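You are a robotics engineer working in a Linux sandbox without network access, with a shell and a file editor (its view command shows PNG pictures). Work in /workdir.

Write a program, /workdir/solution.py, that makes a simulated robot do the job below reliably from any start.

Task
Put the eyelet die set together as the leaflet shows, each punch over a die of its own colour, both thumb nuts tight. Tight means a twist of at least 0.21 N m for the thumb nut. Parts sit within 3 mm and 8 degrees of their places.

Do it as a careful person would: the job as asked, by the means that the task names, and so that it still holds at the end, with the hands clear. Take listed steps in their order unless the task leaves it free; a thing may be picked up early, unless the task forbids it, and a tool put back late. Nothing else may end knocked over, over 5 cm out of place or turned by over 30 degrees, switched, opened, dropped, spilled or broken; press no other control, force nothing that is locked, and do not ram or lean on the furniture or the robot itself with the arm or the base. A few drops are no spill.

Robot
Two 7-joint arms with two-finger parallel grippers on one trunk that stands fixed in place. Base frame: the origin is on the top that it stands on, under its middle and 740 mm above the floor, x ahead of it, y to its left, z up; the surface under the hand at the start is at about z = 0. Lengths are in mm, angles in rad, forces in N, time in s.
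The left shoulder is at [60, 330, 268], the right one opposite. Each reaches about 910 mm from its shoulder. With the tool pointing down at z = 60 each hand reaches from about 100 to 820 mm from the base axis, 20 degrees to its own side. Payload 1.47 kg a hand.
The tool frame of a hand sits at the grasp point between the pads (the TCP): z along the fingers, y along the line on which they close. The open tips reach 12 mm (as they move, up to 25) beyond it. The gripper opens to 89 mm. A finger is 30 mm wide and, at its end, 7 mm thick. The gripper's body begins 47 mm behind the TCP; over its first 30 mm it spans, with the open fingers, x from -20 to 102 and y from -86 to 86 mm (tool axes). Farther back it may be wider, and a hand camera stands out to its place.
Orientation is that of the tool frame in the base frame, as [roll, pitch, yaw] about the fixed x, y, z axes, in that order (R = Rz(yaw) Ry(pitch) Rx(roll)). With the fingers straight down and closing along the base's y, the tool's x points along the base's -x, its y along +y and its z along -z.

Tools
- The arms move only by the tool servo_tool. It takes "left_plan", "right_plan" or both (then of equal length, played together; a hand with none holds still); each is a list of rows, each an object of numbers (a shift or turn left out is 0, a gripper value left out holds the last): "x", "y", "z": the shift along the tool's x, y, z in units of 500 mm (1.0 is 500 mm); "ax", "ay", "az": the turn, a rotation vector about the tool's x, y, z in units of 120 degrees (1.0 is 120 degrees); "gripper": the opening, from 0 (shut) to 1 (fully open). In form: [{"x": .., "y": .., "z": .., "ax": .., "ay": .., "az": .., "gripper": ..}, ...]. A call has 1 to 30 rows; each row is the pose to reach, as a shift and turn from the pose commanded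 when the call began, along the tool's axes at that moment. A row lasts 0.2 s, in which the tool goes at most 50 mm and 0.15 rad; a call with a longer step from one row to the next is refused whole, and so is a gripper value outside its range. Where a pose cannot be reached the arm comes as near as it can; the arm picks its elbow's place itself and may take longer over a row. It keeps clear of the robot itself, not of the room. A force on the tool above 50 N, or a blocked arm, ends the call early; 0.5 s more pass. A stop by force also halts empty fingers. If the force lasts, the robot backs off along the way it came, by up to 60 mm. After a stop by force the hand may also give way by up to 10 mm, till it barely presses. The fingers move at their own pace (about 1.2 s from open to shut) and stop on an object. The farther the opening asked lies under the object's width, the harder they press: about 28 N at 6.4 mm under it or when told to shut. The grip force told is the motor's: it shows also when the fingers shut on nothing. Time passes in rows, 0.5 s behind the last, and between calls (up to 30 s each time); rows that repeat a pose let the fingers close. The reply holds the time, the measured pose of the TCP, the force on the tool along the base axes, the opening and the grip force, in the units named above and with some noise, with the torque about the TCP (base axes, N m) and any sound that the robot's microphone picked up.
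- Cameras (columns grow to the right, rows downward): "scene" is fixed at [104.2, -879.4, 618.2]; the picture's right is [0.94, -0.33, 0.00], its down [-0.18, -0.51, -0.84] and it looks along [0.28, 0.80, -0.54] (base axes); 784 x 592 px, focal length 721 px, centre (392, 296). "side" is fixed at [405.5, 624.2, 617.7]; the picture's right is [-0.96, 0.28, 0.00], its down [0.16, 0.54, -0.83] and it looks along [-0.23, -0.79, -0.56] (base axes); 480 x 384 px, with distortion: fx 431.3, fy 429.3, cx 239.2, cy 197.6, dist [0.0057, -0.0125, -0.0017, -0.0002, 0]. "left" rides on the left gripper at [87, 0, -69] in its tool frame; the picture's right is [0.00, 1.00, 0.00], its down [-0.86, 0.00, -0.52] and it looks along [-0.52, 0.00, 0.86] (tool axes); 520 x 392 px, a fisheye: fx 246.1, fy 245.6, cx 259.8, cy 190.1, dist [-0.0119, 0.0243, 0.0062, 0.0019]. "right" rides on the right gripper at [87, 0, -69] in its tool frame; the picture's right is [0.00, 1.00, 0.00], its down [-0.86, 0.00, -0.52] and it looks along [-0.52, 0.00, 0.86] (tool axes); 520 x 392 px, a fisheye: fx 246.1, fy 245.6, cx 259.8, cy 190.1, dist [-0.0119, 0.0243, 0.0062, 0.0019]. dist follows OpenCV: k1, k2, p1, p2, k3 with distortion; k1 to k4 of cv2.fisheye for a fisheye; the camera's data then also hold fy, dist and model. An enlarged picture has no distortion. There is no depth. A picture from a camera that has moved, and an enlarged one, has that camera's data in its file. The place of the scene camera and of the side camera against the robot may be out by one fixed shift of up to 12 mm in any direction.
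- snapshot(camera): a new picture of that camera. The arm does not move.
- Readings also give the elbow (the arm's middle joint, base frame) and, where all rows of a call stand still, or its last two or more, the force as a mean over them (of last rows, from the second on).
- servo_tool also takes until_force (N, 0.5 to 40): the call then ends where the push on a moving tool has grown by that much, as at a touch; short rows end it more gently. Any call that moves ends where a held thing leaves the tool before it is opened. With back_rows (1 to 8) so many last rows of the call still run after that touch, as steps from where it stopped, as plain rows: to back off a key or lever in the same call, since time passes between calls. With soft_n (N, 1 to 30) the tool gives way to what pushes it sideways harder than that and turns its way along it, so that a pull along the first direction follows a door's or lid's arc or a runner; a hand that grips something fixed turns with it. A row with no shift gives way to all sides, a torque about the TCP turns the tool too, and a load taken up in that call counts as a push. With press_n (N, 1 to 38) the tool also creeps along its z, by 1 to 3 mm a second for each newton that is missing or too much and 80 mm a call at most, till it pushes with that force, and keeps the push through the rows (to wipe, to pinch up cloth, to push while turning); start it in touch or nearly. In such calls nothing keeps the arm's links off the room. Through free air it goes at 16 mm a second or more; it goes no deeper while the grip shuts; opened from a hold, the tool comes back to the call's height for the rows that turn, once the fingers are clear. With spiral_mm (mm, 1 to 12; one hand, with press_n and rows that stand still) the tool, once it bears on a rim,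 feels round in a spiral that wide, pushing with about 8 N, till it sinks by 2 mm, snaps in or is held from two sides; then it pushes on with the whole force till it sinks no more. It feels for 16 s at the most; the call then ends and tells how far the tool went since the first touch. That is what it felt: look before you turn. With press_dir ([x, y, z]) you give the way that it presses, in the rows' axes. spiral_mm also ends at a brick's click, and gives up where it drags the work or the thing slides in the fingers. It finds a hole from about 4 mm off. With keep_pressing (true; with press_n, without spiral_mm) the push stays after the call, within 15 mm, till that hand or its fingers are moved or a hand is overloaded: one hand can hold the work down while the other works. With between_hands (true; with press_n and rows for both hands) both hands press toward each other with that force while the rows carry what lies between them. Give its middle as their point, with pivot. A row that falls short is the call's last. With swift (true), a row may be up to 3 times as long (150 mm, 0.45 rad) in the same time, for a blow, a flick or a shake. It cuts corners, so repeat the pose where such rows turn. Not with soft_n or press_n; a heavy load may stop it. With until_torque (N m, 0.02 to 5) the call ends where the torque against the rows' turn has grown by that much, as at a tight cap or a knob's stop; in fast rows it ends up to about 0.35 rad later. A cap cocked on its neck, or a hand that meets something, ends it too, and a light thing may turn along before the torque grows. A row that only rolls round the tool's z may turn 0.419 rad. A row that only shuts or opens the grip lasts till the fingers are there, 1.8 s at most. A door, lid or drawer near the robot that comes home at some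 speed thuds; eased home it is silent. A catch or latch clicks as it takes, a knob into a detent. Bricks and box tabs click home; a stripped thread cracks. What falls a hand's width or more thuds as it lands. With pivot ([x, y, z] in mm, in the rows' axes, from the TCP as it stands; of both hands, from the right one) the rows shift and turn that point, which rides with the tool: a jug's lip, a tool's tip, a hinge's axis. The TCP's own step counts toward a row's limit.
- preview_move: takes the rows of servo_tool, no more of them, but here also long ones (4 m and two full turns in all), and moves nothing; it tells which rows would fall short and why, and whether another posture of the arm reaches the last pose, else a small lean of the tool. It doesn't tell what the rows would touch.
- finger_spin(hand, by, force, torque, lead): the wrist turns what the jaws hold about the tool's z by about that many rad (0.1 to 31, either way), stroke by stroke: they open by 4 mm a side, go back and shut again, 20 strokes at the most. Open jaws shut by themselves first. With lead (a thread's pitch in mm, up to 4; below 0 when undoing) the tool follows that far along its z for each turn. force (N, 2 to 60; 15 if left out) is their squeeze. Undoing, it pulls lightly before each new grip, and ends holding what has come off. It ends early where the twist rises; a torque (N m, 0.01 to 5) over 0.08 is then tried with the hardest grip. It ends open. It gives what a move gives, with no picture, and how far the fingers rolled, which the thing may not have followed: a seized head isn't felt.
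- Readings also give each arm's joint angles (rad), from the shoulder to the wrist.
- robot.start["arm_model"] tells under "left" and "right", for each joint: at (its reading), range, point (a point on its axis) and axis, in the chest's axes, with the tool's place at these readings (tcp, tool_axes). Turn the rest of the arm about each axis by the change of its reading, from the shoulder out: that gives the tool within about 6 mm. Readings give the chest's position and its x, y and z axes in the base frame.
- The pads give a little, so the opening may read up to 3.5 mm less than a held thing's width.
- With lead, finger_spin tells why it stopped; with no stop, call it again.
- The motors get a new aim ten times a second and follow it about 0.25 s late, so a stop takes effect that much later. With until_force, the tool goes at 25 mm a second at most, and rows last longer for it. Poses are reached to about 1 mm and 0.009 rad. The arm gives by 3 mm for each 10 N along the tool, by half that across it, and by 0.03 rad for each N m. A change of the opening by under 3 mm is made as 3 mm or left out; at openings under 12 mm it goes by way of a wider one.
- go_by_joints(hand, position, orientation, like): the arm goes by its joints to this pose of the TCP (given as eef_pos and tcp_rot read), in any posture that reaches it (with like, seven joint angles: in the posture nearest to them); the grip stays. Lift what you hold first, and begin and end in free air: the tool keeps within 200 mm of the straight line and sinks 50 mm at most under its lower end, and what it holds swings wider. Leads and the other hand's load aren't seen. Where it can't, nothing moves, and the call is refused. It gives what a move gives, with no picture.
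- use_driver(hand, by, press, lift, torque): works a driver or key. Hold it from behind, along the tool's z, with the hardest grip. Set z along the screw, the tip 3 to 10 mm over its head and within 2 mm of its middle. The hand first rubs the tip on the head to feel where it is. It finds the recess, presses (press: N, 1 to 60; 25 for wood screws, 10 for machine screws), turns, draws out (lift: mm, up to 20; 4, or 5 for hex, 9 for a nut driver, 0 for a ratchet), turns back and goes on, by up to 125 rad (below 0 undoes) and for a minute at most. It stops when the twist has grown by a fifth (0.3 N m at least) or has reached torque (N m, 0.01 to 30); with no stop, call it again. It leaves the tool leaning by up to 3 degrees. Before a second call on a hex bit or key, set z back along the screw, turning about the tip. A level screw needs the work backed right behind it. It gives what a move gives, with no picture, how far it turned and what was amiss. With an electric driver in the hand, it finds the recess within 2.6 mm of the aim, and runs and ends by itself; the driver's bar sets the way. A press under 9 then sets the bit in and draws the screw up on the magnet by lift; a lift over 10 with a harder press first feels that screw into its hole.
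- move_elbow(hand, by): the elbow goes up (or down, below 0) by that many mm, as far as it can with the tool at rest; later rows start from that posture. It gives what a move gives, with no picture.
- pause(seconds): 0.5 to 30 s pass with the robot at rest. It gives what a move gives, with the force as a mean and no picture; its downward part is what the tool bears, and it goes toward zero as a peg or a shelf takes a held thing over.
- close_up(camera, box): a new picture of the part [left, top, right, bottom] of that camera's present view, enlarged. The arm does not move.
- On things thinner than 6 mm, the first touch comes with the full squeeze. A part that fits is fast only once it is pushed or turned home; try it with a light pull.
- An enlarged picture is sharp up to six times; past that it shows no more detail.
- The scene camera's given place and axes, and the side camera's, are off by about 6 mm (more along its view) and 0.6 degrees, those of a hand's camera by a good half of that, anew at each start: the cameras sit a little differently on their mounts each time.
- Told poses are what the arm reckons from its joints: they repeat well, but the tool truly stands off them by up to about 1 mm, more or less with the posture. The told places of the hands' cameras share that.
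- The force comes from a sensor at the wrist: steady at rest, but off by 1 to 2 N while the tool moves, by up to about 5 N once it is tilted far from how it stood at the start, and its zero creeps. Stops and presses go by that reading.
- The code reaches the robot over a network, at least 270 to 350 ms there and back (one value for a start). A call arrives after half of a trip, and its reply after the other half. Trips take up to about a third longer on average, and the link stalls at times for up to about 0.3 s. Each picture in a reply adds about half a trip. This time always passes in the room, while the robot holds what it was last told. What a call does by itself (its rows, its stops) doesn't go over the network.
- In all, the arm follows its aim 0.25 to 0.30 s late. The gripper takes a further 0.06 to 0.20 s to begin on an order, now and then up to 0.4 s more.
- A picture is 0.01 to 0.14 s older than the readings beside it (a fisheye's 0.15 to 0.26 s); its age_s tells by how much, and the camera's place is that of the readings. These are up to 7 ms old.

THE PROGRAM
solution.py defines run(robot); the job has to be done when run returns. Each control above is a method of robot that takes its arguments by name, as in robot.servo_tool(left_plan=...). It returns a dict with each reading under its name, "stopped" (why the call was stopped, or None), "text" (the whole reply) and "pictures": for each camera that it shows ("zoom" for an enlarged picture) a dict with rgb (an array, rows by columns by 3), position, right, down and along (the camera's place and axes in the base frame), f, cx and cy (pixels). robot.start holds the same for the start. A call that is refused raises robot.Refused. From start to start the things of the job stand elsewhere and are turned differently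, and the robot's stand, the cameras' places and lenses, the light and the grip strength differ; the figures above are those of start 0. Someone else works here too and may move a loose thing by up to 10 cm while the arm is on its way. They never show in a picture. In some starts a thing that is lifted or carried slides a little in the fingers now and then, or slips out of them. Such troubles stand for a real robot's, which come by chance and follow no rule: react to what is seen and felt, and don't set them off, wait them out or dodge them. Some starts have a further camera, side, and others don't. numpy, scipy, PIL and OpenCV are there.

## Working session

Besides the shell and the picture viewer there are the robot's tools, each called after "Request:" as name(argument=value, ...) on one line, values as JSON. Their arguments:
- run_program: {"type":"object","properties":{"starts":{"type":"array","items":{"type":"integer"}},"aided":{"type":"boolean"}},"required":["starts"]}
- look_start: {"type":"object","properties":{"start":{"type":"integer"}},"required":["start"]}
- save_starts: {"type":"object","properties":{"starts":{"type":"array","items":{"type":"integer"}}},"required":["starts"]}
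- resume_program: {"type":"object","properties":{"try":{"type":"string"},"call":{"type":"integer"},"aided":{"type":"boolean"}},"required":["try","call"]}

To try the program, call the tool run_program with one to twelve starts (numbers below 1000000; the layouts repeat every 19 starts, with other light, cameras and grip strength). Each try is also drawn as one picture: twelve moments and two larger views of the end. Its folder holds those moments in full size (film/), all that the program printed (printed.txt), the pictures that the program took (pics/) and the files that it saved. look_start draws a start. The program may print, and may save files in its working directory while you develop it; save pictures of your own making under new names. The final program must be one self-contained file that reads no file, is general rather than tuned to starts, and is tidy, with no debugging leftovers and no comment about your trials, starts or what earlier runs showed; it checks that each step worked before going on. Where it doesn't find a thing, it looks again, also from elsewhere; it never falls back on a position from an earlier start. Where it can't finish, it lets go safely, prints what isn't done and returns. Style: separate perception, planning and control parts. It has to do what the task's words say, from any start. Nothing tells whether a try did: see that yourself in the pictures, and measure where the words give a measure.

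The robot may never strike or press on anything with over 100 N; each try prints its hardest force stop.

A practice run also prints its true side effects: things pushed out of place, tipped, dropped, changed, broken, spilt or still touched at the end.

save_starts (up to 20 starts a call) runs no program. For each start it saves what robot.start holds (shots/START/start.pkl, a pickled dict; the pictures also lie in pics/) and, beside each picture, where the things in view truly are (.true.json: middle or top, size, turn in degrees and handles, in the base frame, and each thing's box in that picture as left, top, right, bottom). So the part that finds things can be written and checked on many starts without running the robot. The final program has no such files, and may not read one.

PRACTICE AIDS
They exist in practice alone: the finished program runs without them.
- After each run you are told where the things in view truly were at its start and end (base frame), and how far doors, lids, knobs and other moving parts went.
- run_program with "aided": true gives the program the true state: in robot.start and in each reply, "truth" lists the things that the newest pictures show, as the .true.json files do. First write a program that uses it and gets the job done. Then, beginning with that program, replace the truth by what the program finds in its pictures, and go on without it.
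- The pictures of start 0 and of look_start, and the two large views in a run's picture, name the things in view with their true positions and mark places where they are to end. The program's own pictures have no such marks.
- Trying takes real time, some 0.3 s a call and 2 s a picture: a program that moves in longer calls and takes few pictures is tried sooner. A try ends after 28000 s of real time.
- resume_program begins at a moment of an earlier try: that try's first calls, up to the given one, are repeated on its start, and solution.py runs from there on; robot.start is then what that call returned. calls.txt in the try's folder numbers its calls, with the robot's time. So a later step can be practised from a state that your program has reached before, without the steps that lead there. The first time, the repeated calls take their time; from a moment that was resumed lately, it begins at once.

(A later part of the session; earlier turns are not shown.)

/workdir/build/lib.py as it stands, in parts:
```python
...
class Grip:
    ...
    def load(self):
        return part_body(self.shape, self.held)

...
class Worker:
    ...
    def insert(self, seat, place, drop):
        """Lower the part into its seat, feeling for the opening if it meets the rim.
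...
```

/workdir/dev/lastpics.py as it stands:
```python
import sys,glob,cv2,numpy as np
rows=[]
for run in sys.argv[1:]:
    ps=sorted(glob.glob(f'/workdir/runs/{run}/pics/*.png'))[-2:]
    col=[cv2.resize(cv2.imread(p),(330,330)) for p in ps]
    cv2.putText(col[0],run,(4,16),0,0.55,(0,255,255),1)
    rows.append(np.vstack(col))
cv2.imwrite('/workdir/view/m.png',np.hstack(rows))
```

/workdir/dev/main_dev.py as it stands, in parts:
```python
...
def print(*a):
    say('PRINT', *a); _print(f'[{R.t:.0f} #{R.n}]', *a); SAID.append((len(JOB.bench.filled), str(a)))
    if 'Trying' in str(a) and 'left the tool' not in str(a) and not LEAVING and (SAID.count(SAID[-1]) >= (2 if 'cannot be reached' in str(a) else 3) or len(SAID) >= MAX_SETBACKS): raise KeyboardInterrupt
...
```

```bash
cd /workdir; python3 dev/lastpics.py 041_start104 041_start105 041_start106 041_start107 041_start108; for r in 040_start100 040_start103 041_start106; do echo $r; awk '{print $1,$2,$4}' runs/$r/calls.txt | sed -n 55,130p | awk '{printf "%s:%s ", $1, ($3=="close_up"?"PIC":($3=="servo_tool"?"s":$3))}'; echo; ls runs/$r/pics/*.png | sed -n 30,52p | xargs -n1 basename | tr '\n' ' '; echo; done
```

```text
040_start100
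55:PIC 56:s 57:PIC 58:s 59:PIC 60:s 61:PIC 62:s 63:PIC 64:go_by_joints 65:s 66:PIC 67:s 68:PIC 69:s 70:PIC 71:s 72:PIC 73:move_elbow 74:s 75:s 76:s 77:s 78:s 79:s 80:s 81:PIC 82:s 83:PIC 84:go_by_joints 85:s 86:PIC 87:s 88:PIC 89:go_by_joints 90:s 91:PIC 92:s 93:PIC 94:s 95:PIC 96:s 97:s 98:PIC 99:s 100:s 101:s 102:s 103:s 104:PIC 105:s 106:PIC 107:s 108:PIC 109:s 110:PIC 111:s 112:PIC 113:s 114:PIC 115:s 116:PIC 117:s 118:s 119:PIC 120:s 121:s 122:PIC 123:s 124:s 125:PIC 126:PIC 127:s 128:s 129:PIC 130:PIC 
081_zoom.png 084_zoom.png 086_zoom.png 089_zoom.png 100_zoom.png 103_zoom.png 106_zoom.png 109_zoom.png 113_zoom.png 115_zoom.png 117_zoom.png 121_zoom.png 128_zoom.png 130_zoom.png 132_zoom.png 135_zoom.png 138_zoom.png 140_zoom.png 142_zoom.png 146_zoom.png 150_zoom.png 153_zoom.png 154_zoom.png 
040_start103
55:PIC 56:s 57:PIC 58:s 59:PIC 60:go_by_joints 61:s 62:PIC 63:s 64:PIC 65:go_by_joints 66:s 67:PIC 68:s 69:PIC 70:s 71:PIC 72:s 73:go_by_joints 74:s 75:PIC 76:s 77:PIC 78:go_by_joints 79:s 80:PIC 81:go_by_joints 82:s 83:PIC 84:s 85:PIC 86:s 87:PIC 88:s 89:PIC 90:s 91:PIC 92:s 93:s 94:PIC 95:s 96:s 97:s 98:s 99:s 100:PIC 101:s 102:PIC 103:s 104:PIC 105:s 106:PIC 107:s 108:PIC 109:s 110:PIC 111:s 112:s 113:PIC 114:s 115:s 116:s 117:PIC 118:s 119:s 120:PIC 121:s 122:s 123:PIC 124:PIC 125:s 126:s 127:PIC 128:PIC 129:s 130:s 
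078_zoom.png 082_zoom.png 085_zoom.png 087_zoom.png 092_zoom.png 095_zoom.png 098_zoom.png 102_zoom.png 104_zoom.png 107_zoom.png 109_zoom.png 111_zoom.png 115_zoom.png 122_zoom.png 124_zoom.png 127_zoom.png 129_zoom.png 132_zoom.png 134_zoom.png 138_zoom.png 143_zoom.png 146_zoom.png 150_zoom.png 
041_start106
55:s 56:PIC 57:go_by_joints 58:s 59:PIC 60:s 61:PIC 62:go_by_joints 63:s 64:PIC 65:s 66:PIC 67:s 68:PIC 69:s 70:go_by_joints 71:s 72:PIC 73:s 74:PIC 75:go_by_joints 76:s 77:PIC 78:go_by_joints 79:s 80:PIC 81:s 82:PIC 83:s 84:PIC 85:s 86:PIC 87:s 88:PIC 89:s 90:s 91:PIC 92:s 93:s 94:PIC 95:s 96:s 97:PIC 98:PIC 99:s 100:s 101:PIC 102:PIC 103:s 104:s 105:s 106:s 107:s 108:PIC 109:s 110:PIC 111:s 112:PIC 113:s 114:PIC 115:s 116:PIC 117:s 118:move_elbow 119:s 120:PIC 121:s 122:s 123:s 124:s 125:s 126:PIC 127:s 128:PIC 129:s 130:PIC 
077_zoom.png 081_zoom.png 083_zoom.png 086_zoom.png 091_zoom.png 094_zoom.png 097_zoom.png 1003_zoom.png 101_zoom.png 103_zoom.png 106_zoom.png 108_zoom.png 110_zoom.png 114_zoom.png 118_zoom.png 121_zoom.png 122_zoom.png 126_zoom.png 127_zoom.png 133_zoom.png 136_zoom.png 138_zoom.png 140_zoom.png 
```

View /workdir/view/m.png

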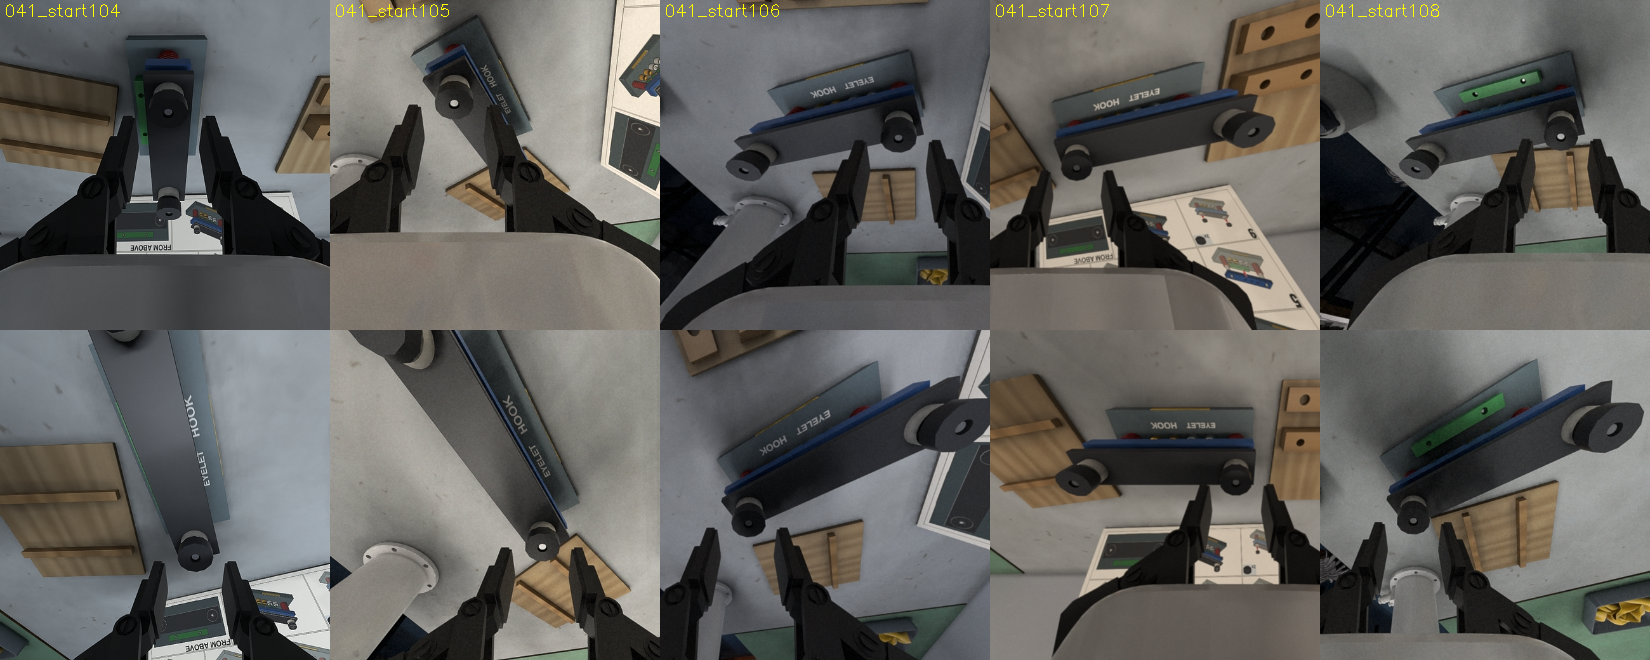

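View /workdir/runs/041_start104/film.png

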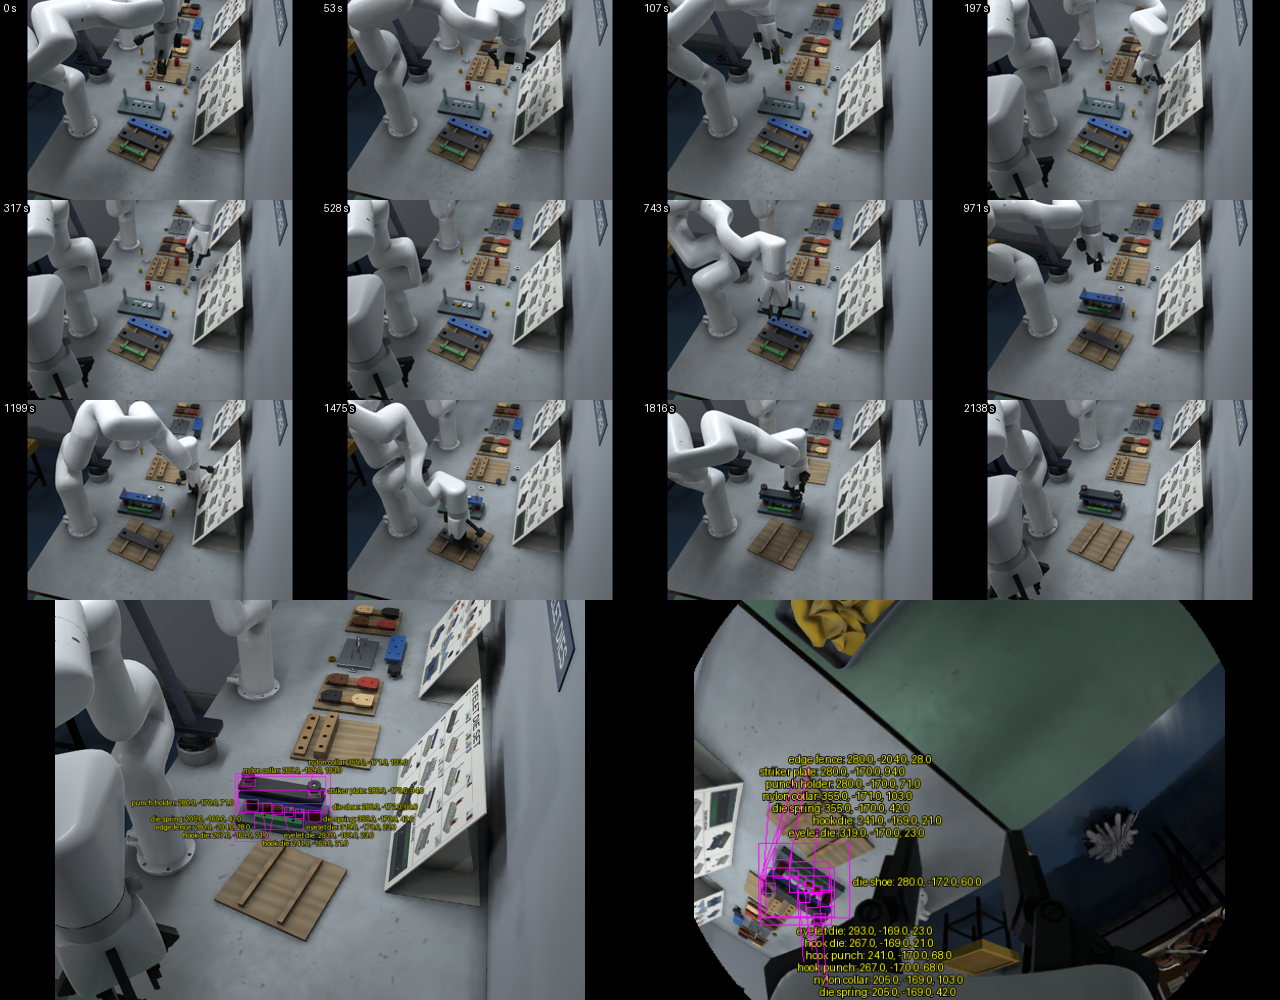

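```bash
cd /workdir; cat > dev/picsof.py <<'E'
import sys,glob,cv2,numpy as np,os
rows=[]
for spec in sys.argv[1:]:
    run,a,n=spec.split(':'); a=int(a); n=int(n)
    ps=sorted(glob.glob(f'/workdir/runs/{run}/pics/*_zoom.png'),key=lambda p:int(os.path.basename(p).split('_')[0]))
    calls=[int(l.split()[0]) for l in open(f'/workdir/runs/{run}/calls.txt') if 'close_up' in l]
    row=[]
    for p,c in [(p,c) for p,c in zip(ps,calls) if c>=a][:n]:
        im=cv2.resize(cv2.imread(p),(230,230)); cv2.putText(im,f'{run[-3:]} #{c}',(4,16),0,0.5,(0,255,255),1); row.append(im)
    rows.append(np.hstack(row))
cv2.imwrite('/workdir/view/m.png',np.vstack(rows))
E
python3 dev/picsof.py 040_start100:95:8 040_start103:91:8 041_start106:88:8; awk '{print $1,$2,$4}' runs/041_start106/calls.txt | sed -n 130,200p | awk '{printf "%s:%s ", $1, ($3=="close_up"?"PIC":($3=="servo_tool"?"s":$3))}'
```

```text
130:PIC 131:s 132:PIC 133:s 134:PIC 135:s 136:PIC 137:s 138:PIC 139:s 140:s 141:PIC 142:s 143:s 144:PIC 145:s 146:PIC 147:s 148:s 149:s 150:s 151:s 152:s 153:s 154:PIC 155:s 156:PIC 157:s 158:PIC 159:s 160:s 161:PIC 162:s 163:s 164:PIC 165:s 166:PIC 167:move_elbow 168:s 169:s 170:s 171:s 172:s 173:s 174:s 175:PIC 176:s 177:PIC 178:s 179:PIC 180:s 181:s 182:PIC 183:s 184:s 185:PIC 186:s 187:s 188:PIC 189:PIC 190:s 191:s 192:PIC 193:PIC 194:s 195:s 196:s 197:s 198:s 199:PIC 200:s 
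```

View /workdir/view/m.png

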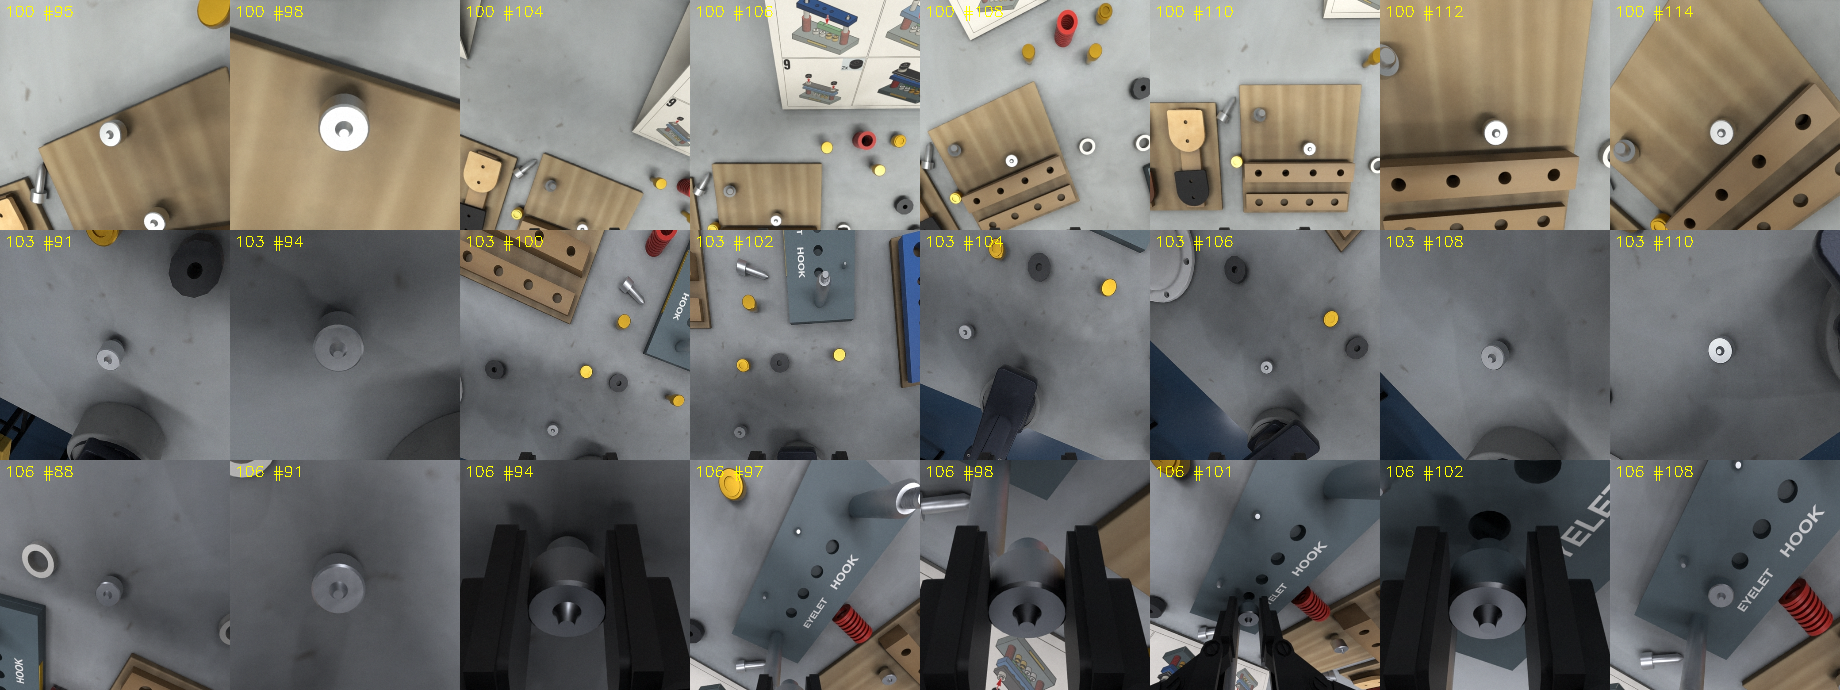

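```bash
cd /workdir; python3 dev/picsof.py 041_start106:112:8 041_start106:132:8 041_start106:154:8; cp view/m.png view/m2.png; python3 - <<'E'
import sys; sys.path.insert(0,'/workdir/dev')
import json,glob,os,numpy as np
for run,sel in (('040_start100',(95,98,112,114)),('040_start103',(91,94,108,110,113)),('041_start106',(112,114,116,120,126,134,136,138,141))):
    ps=sorted(glob.glob(f'/workdir/runs/{run}/pics/*_zoom.json'),key=lambda p:int(os.path.basename(p).split('_')[0]))
    calls=[int(l.split()[0]) for l in open(f'/workdir/runs/{run}/calls.txt') if 'close_up' in l]
    for p,c in zip(ps,calls):
        if c in sel:
            j=json.load(open(p)); pos=np.array(j['position']); al=np.array(j['along']); t=(15-pos[2])/al[2]
            print(run,c,np.round(pos+t*al))
E
```

```text
040_start100 95 [358. 163.  15.]
040_start100 98 [392. 114.  15.]
040_start100 112 [266. 118.  15.]
040_start100 114 [292. 177.  15.]
040_start103 91 [-1.  8. 15.]
040_start103 94 [ 4. 70. 15.]
040_start103 108 [ 8. 43. 15.]
040_start103 110 [ 14. 160.  15.]
040_start103 113 [166. 104.  15.]
041_start106 112 [448. 149.  15.]
041_start106 114 [408. 203.  15.]
041_start106 116 [385. 215.  15.]
041_start106 120 [313. 154.  15.]
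041_start106 126 [311. 249.  15.]
041_start106 134 [458. 309.  15.]
041_start106 136 [361. 270.  15.]
041_start106 138 [322. 214.  15.]
041_start106 141 [451. 331.  15.]
```

View /workdir/view/m2.png

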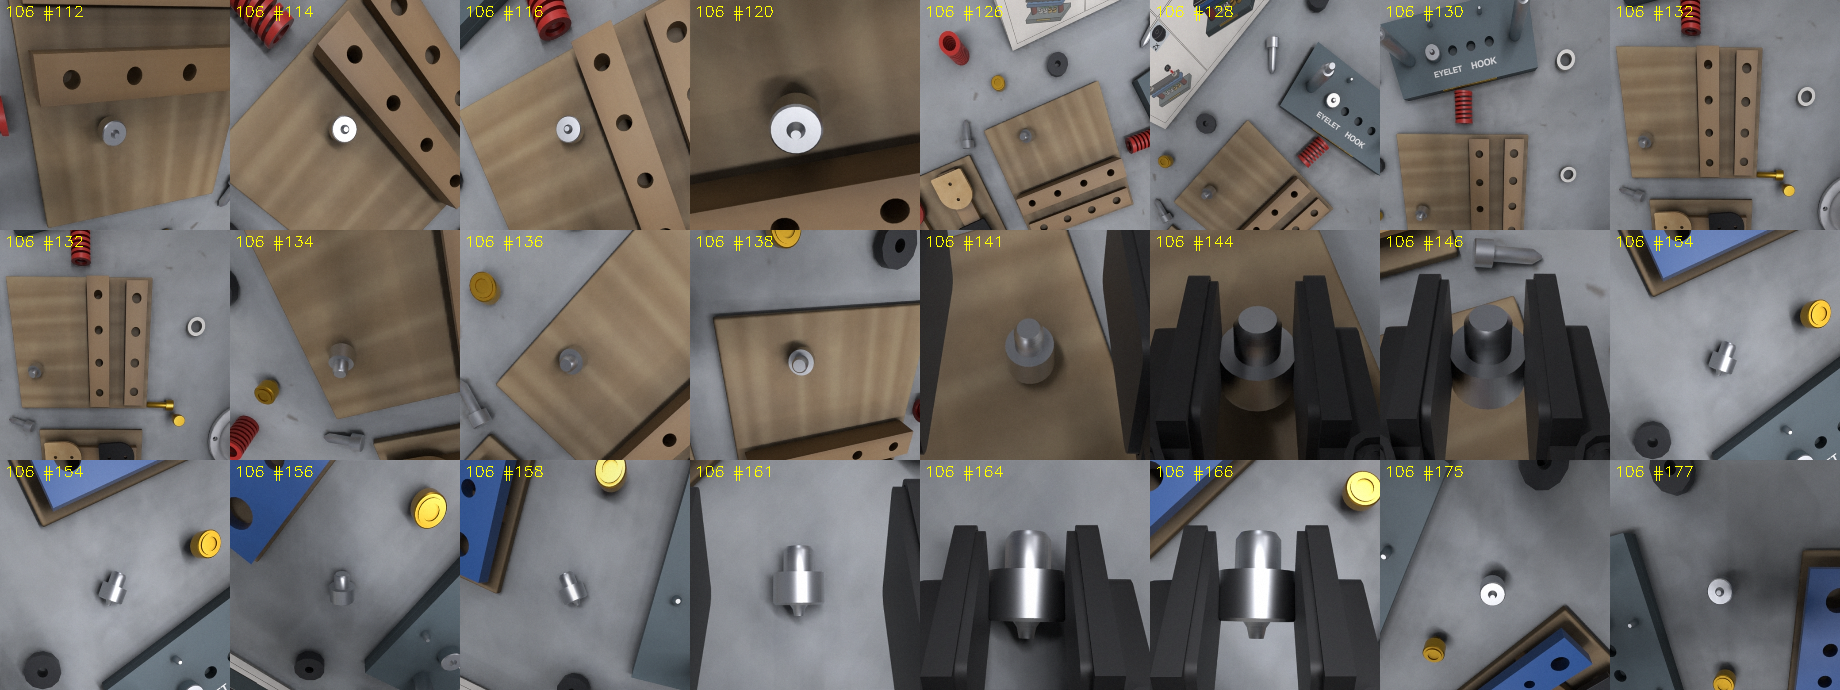

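Request:
run_program(starts=[109,110,111,112,114])

```text
start 109: the program ran to its end; ended at 1856 s after 857 calls; force stops 0; side effects: none; picture: runs/042_start109/film.png
truly, at the start (base frame, mm): die shoe middle [231.0, -193.0, 60.0], turned -77.0 degrees; eyelet die middle [232.0, -43.0, 13.0], turned -112.0 degrees; eyelet punch middle [477.0, -177.0, 7.0], turned 122.0 degrees; eyelet die middle [551.0, 76.0, 13.0], turned -69.0 degrees; eyelet punch middle [282.0, 147.0, 7.0], turned 47.0 degrees; hook die middle [138.0, 148.0, 11.0], turned 89.0 degrees; hook punch middle [492.0, 128.0, 22.0], turned 48.0 degrees; hook die middle [89.0, -72.0, 11.0], turned 40.0 degrees; hook punch middle [205.0, 169.0, 22.0], turned -168.0 degrees; die spring middle [379.0, 72.0, 31.0], turned 32.0 degrees; nylon collar middle [408.0, -173.0, 5.0], turned -147.0 degrees; die spring middle [492.0, -44.0, 22.0], turned 140.0 degrees; nylon collar middle [490.0, 51.0, 5.0], turned -119.0 degrees; punch holder middle [287.0, -373.0, 28.0], turned -174.0 degrees; striker plate middle [295.0, -446.0, 25.0], turned -174.0 degrees; edge fence middle [301.0, -508.0, 29.0], turned -174.0 degrees
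truly, at the end (base frame, mm): die shoe middle [229.0, -193.0, 60.0], turned -78.0 degrees; eyelet die middle [224.0, -181.0, 23.0], turned 3.0 degrees; eyelet punch middle [218.0, -156.0, 68.0], turned -91.0 degrees; eyelet die middle [219.0, -156.0, 23.0], turned -104.0 degrees; eyelet punch middle [224.0, -180.0, 68.0], turned 101.0 degrees; hook die middle [235.0, -231.0, 21.0], turned -112.0 degrees; hook punch middle [230.0, -206.0, 68.0], turned 98.0 degrees; hook die middle [230.0, -206.0, 21.0], turned 17.0 degrees; hook punch middle [235.0, -231.0, 68.0], turned -92.0 degrees; die spring middle [243.0, -266.0, 42.0], turned -104.0 degrees; nylon collar middle [212.0, -120.0, 103.0], turned -109.0 degrees; die spring middle [211.0, -120.0, 42.0], turned 130.0 degrees; nylon collar middle [242.0, -267.0, 103.0], turned -155.0 degrees; punch holder middle [227.0, -193.0, 71.0], turned -78.0 degrees; striker plate middle [227.0, -193.0, 94.0], turned -78.0 degrees; edge fence middle [261.0, -186.0, 28.0], turned -78.0 degrees
Trying again: stopped in row 10 (right hand): the held thing left the tool; the commanded pose is now the measured one
The die set is together and both nuts are tight.

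start 110: the program ran to its end; ended at 1771 s after 852 calls; force stops 0; side effects: none; picture: runs/042_start110/film.png
truly, at the start (base frame, mm): die shoe middle [281.0, -218.0, 60.0], turned -94.0 degrees; eyelet die middle [192.0, 116.0, 13.0], turned -106.0 degrees; eyelet punch middle [294.0, 142.0, 7.0], turned -83.0 degrees; eyelet die middle [454.0, -106.0, 13.0], turned 93.0 degrees; eyelet punch middle [513.0, 56.0, 7.0], turned -120.0 degrees; hook die middle [105.0, -114.0, 11.0], turned 170.0 degrees; hook punch middle [174.0, 16.0, 22.0], turned 65.0 degrees; hook die middle [379.0, -109.0, 11.0], turned 88.0 degrees; hook punch middle [331.0, 149.0, 12.0], turned 55.0 degrees; die spring middle [463.0, -178.0, 22.0], turned -100.0 degrees; nylon collar middle [135.0, -178.0, 5.0], turned 6.0 degrees; die spring middle [422.0, 122.0, 31.0], turned -165.0 degrees; nylon collar middle [186.0, 62.0, 5.0], turned -14.0 degrees; punch holder middle [274.0, -406.0, 28.0], turned 176.0 degrees; striker plate middle [269.0, -480.0, 25.0], turned 176.0 degrees; edge fence middle [264.0, -541.0, 29.0], turned 176.0 degrees
truly, at the end (base frame, mm): die shoe middle [280.0, -218.0, 60.0], turned -94.0 degrees; eyelet die middle [278.0, -205.0, 23.0], turned -97.0 degrees; eyelet punch middle [278.0, -205.0, 68.0], turned -104.0 degrees; eyelet die middle [280.0, -179.0, 23.0], turned 54.0 degrees; eyelet punch middle [280.0, -179.0, 68.0], turned -107.0 degrees; hook die middle [275.0, -257.0, 21.0], turned 120.0 degrees; hook punch middle [277.0, -230.0, 68.0], turned -14.0 degrees; hook die middle [277.0, -231.0, 21.0], turned 52.0 degrees; hook punch middle [275.0, -256.0, 68.0], turned 76.0 degrees; die spring middle [283.0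, -143.0, 42.0], turned -82.0 degrees; nylon collar middle [273.0, -293.0, 103.0], turned -1.0 degrees; die spring middle [273.0, -293.0, 42.0], turned 156.0 degrees; nylon collar middle [283.0, -143.0, 103.0], turned -36.0 degrees; punch holder middle [277.0, -218.0, 71.0], turned -94.0 degrees; striker plate middle [278.0, -218.0, 94.0], turned -94.0 degrees; edge fence middle [312.0, -220.0, 28.0], turned -94.0 degrees
The die set is together and both nuts are tight.

start 111: the program ran to its end; ended at 1882 s after 855 calls; force stops 0; side effects: none; picture: runs/042_start111/film.png
truly, at the start (base frame, mm): die shoe middle [284.0, -184.0, 60.0], turned 179.0 degrees; eyelet die middle [318.0, -52.0, 13.0], turned -24.0 degrees; eyelet punch middle [155.0, 25.0, 7.0], turned -173.0 degrees; eyelet die middle [191.0, 205.0, 13.0], turned -117.0 degrees; eyelet punch middle [284.0, 68.0, 16.0], turned -18.0 degrees; hook die middle [162.0, 67.0, 11.0], turned 48.0 degrees; hook punch middle [148.0, 129.0, 22.0], turned -41.0 degrees; hook die middle [367.0, -75.0, 11.0], turned 161.0 degrees; hook punch middle [279.0, -54.0, 22.0], turned 169.0 degrees; die spring middle [524.0, 90.0, 22.0], turned -131.0 degrees; nylon collar middle [244.0, 184.0, 11.0], turned 87.0 degrees; die spring middle [455.0, -66.0, 22.0], turned -102.0 degrees; nylon collar middle [385.0, 1.0, 14.0], turned -76.0 degrees; punch holder middle [361.0, -299.0, 28.0], turned 174.0 degrees; striker plate middle [353.0, -372.0, 25.0], turned 174.0 degrees; edge fence middle [346.0, -434.0, 29.0], turned 174.0 degrees
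truly, at the end (base frame, mm): die shoe middle [283.0, -184.0, 60.0], turned 179.0 degrees; eyelet die middle [322.0, -183.0, 23.0], turned 87.0 degrees; eyelet punch middle [321.0, -183.0, 68.0], turned -8.0 degrees; eyelet die middle [296.0, -183.0, 23.0], turned 84.0 degrees; eyelet punch middle [295.0, -182.0, 68.0], turned 172.0 degrees; hook die middle [244.0, -181.0, 21.0], turned 147.0 degrees; hook punch middle [244.0, -180.0, 68.0], turned 53.0 degrees; hook die middle [269.0, -182.0, 21.0], turned 141.0 degrees; hook punch middle [269.0, -181.0, 68.0], turned -118.0 degrees; die spring middle [208.0, -180.0, 42.0], turned -140.0 degrees; nylon collar middle [208.0, -180.0, 103.0], turned -169.0 degrees; die spring middle [358.0, -184.0, 42.0], turned -105.0 degrees; nylon collar middle [357.0, -184.0, 103.0], turned -97.0 degrees; punch holder middle [282.0, -181.0, 71.0], turned 179.0 degrees; striker plate middle [283.0, -182.0, 94.0], turned 179.0 degrees; edge fence middle [282.0, -217.0, 28.0], turned 179.0 degrees
Trying again: the hand met something on its way down
The die set is together and both nuts are tight.

start 112: the program ran to its end; ended at 1961 s after 903 calls; force stops 0; side effects: none; picture: runs/042_start112/film.png
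truly, at the start (base frame, mm): die shoe middle [328.0, -103.0, 60.0], turned -84.0 degrees; eyelet die middle [499.0, 117.0, 13.0], turned -139.0 degrees; eyelet punch middle [440.0, -135.0, 7.0], turned -180.0 degrees; eyelet die middle [197.0, -17.0, 13.0], turned 172.0 degrees; eyelet punch middle [456.0, 268.0, 7.0], turned -44.0 degrees; hook die middle [416.0, -9.0, 11.0], turned 55.0 degrees; hook punch middle [207.0, -99.0, 22.0], turned -36.0 degrees; hook die middle [190.0, 206.0, 11.0], turned 41.0 degrees; hook punch middle [228.0, -220.0, 22.0], turned -155.0 degrees; die spring middle [166.0, 102.0, 22.0], turned -92.0 degrees; nylon collar middle [130.0, -21.0, 5.0], turned -148.0 degrees; die spring middle [380.0, 152.0, 31.0], turned 173.0 degrees; nylon collar middle [423.0, -75.0, 5.0], turned 179.0 degrees; punch holder middle [396.0, -303.0, 28.0], turned 175.0 degrees; striker plate middle [390.0, -377.0, 25.0], turned 175.0 degrees; edge fence middle [385.0, -438.0, 29.0], turned 175.0 degrees
truly, at the end (base frame, mm): die shoe middle [328.0, -103.0, 60.0], turned -84.0 degrees; eyelet die middle [322.0, -64.0, 23.0], turned -169.0 degrees; eyelet punch middle [322.0, -64.0, 68.0], turned -115.0 degrees; eyelet die middle [325.0, -90.0, 23.0], turned -3.0 degrees; eyelet punch middle [324.0, -90.0, 68.0], turned -121.0 degrees; hook die middle [327.0, -116.0, 21.0], turned -93.0 degrees; hook punch middle [328.0, -116.0, 68.0], turned 115.0 degrees; hook die middle [330.0, -142.0, 21.0], turned -170.0 degrees; hook punch middle [330.0, -142.0, 68.0], turned 161.0 degrees; die spring middle [334.0, -177.0, 42.0], turned -131.0 degrees; nylon collar middle [334.0, -177.0, 103.0], turned 139.0 degrees; die spring middle [318.0, -29.0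, 42.0], turned 157.0 degrees; nylon collar middle [318.0, -28.0, 103.0], turned -164.0 degrees; punch holder middle [326.0, -103.0, 71.0], turned -84.0 degrees; striker plate middle [326.0, -103.0, 94.0], turned -84.0 degrees; edge fence middle [361.0, -99.0, 28.0], turned -84.0 degrees
Trying again: the fingers did not get a good hold of the eyelet die
The die set is together and both nuts are tight.

start 114: the program ran to its end; ended at 2074 s after 936 calls; force stops 0; side effects: none; picture: runs/042_start114/film.png
truly, at the start (base frame, mm): die shoe middle [450.0, -140.0, 60.0], turned 98.0 degrees; eyelet die middle [334.0, -169.0, 13.0], turned 76.0 degrees; eyelet punch middle [460.0, 109.0, 7.0], turned -173.0 degrees; eyelet die middle [267.0, -112.0, 13.0], turned -117.0 degrees; eyelet punch middle [218.0, 187.0, 7.0], turned 11.0 degrees; hook die middle [300.0, -52.0, 11.0], turned 175.0 degrees; hook punch middle [159.0, -117.0, 22.0], turned 124.0 degrees; hook die middle [295.0, -235.0, 11.0], turned -29.0 degrees; hook punch middle [290.0, -11.0, 31.0], turned -87.0 degrees; die spring middle [420.0, 157.0, 31.0], turned 75.0 degrees; nylon collar middle [507.0, 84.0, 5.0], turned 79.0 degrees; die spring middle [329.0, -106.0, 22.0], turned 6.0 degrees; nylon collar middle [166.0, 116.0, 5.0], turned -137.0 degrees; punch holder middle [351.0, -315.0, 28.0], turned -168.0 degrees; striker plate middle [366.0, -388.0, 25.0], turned -168.0 degrees; edge fence middle [378.0, -449.0, 29.0], turned -168.0 degrees
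truly, at the end (base frame, mm): die shoe middle [450.0, -141.0, 60.0], turned 98.0 degrees; eyelet die middle [454.0, -154.0, 23.0], turned -153.0 degrees; eyelet punch middle [458.0, -179.0, 68.0], turned 171.0 degrees; eyelet die middle [458.0, -179.0, 23.0], turned -9.0 degrees; eyelet punch middle [454.0, -152.0, 68.0], turned -160.0 degrees; hook die middle [447.0, -102.0, 21.0], turned 106.0 degrees; hook punch middle [447.0, -101.0, 68.0], turned 112.0 degrees; hook die middle [450.0, -128.0, 21.0], turned 145.0 degrees; hook punch middle [450.0, -127.0, 68.0], turned -76.0 degrees; die spring middle [442.0, -66.0, 42.0], turned 56.0 degrees; nylon collar middle [463.0, -215.0, 103.0], turned 53.0 degrees; die spring middle [464.0, -215.0, 42.0], turned -18.0 degrees; nylon collar middle [441.0, -66.0, 103.0], turned -178.0 degrees; punch holder middle [452.0, -140.0, 71.0], turned 98.0 degrees; striker plate middle [452.0, -141.0, 94.0], turned -82.0 degrees; edge fence middle [418.0, -145.0, 28.0], turned -82.0 degrees
Trying again: stopped in row 1 (right hand): the held thing left the tool; the commanded pose is now the measured one
Trying again: the fingers did not get a good hold of the eyelet punch
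Trying again: stopped in row 8 (right hand): the held thing left the tool; the commanded pose is now the measured one
Trying again: the fingers did not get a good hold of the eyelet punch
The die set is together and both nuts are tight.
```

```bash
cd /workdir; python3 dev/lastpics.py 042_start109 042_start110 042_start111 042_start112 042_start114; cp view/m.png view/m2.png; cat > dev/sheet.py <<'E'
import sys,glob,cv2,numpy as np,os
run,a,n=sys.argv[1],int(sys.argv[2]),int(sys.argv[3])
ps=sorted(glob.glob(f'/workdir/runs/{run}/pics/*_zoom.png'),key=lambda p:int(os.path.basename(p).split('_')[0]))
calls=[int(l.split()[0]) for l in open(f'/workdir/runs/{run}/calls.txt') if 'close_up' in l]
ims=[]
for p,c in [(p,c) for p,c in zip(ps,calls) if c>=a][:n]:
    im=cv2.resize(cv2.imread(p),(160,160),interpolation=cv2.INTER_AREA); cv2.putText(im,f'#{c}',(4,16),0,0.5,(0,255,255),1); ims.append(im)
while len(ims)%12: ims.append(np.zeros((160,160,3),np.uint8))
cv2.imwrite('/workdir/view/m.png',np.vstack([np.hstack(ims[i:i+12]) for i in range(0,len(ims),12)]))
E
python3 dev/sheet.py 042_start114 300 96
```

```text
(no output)
```

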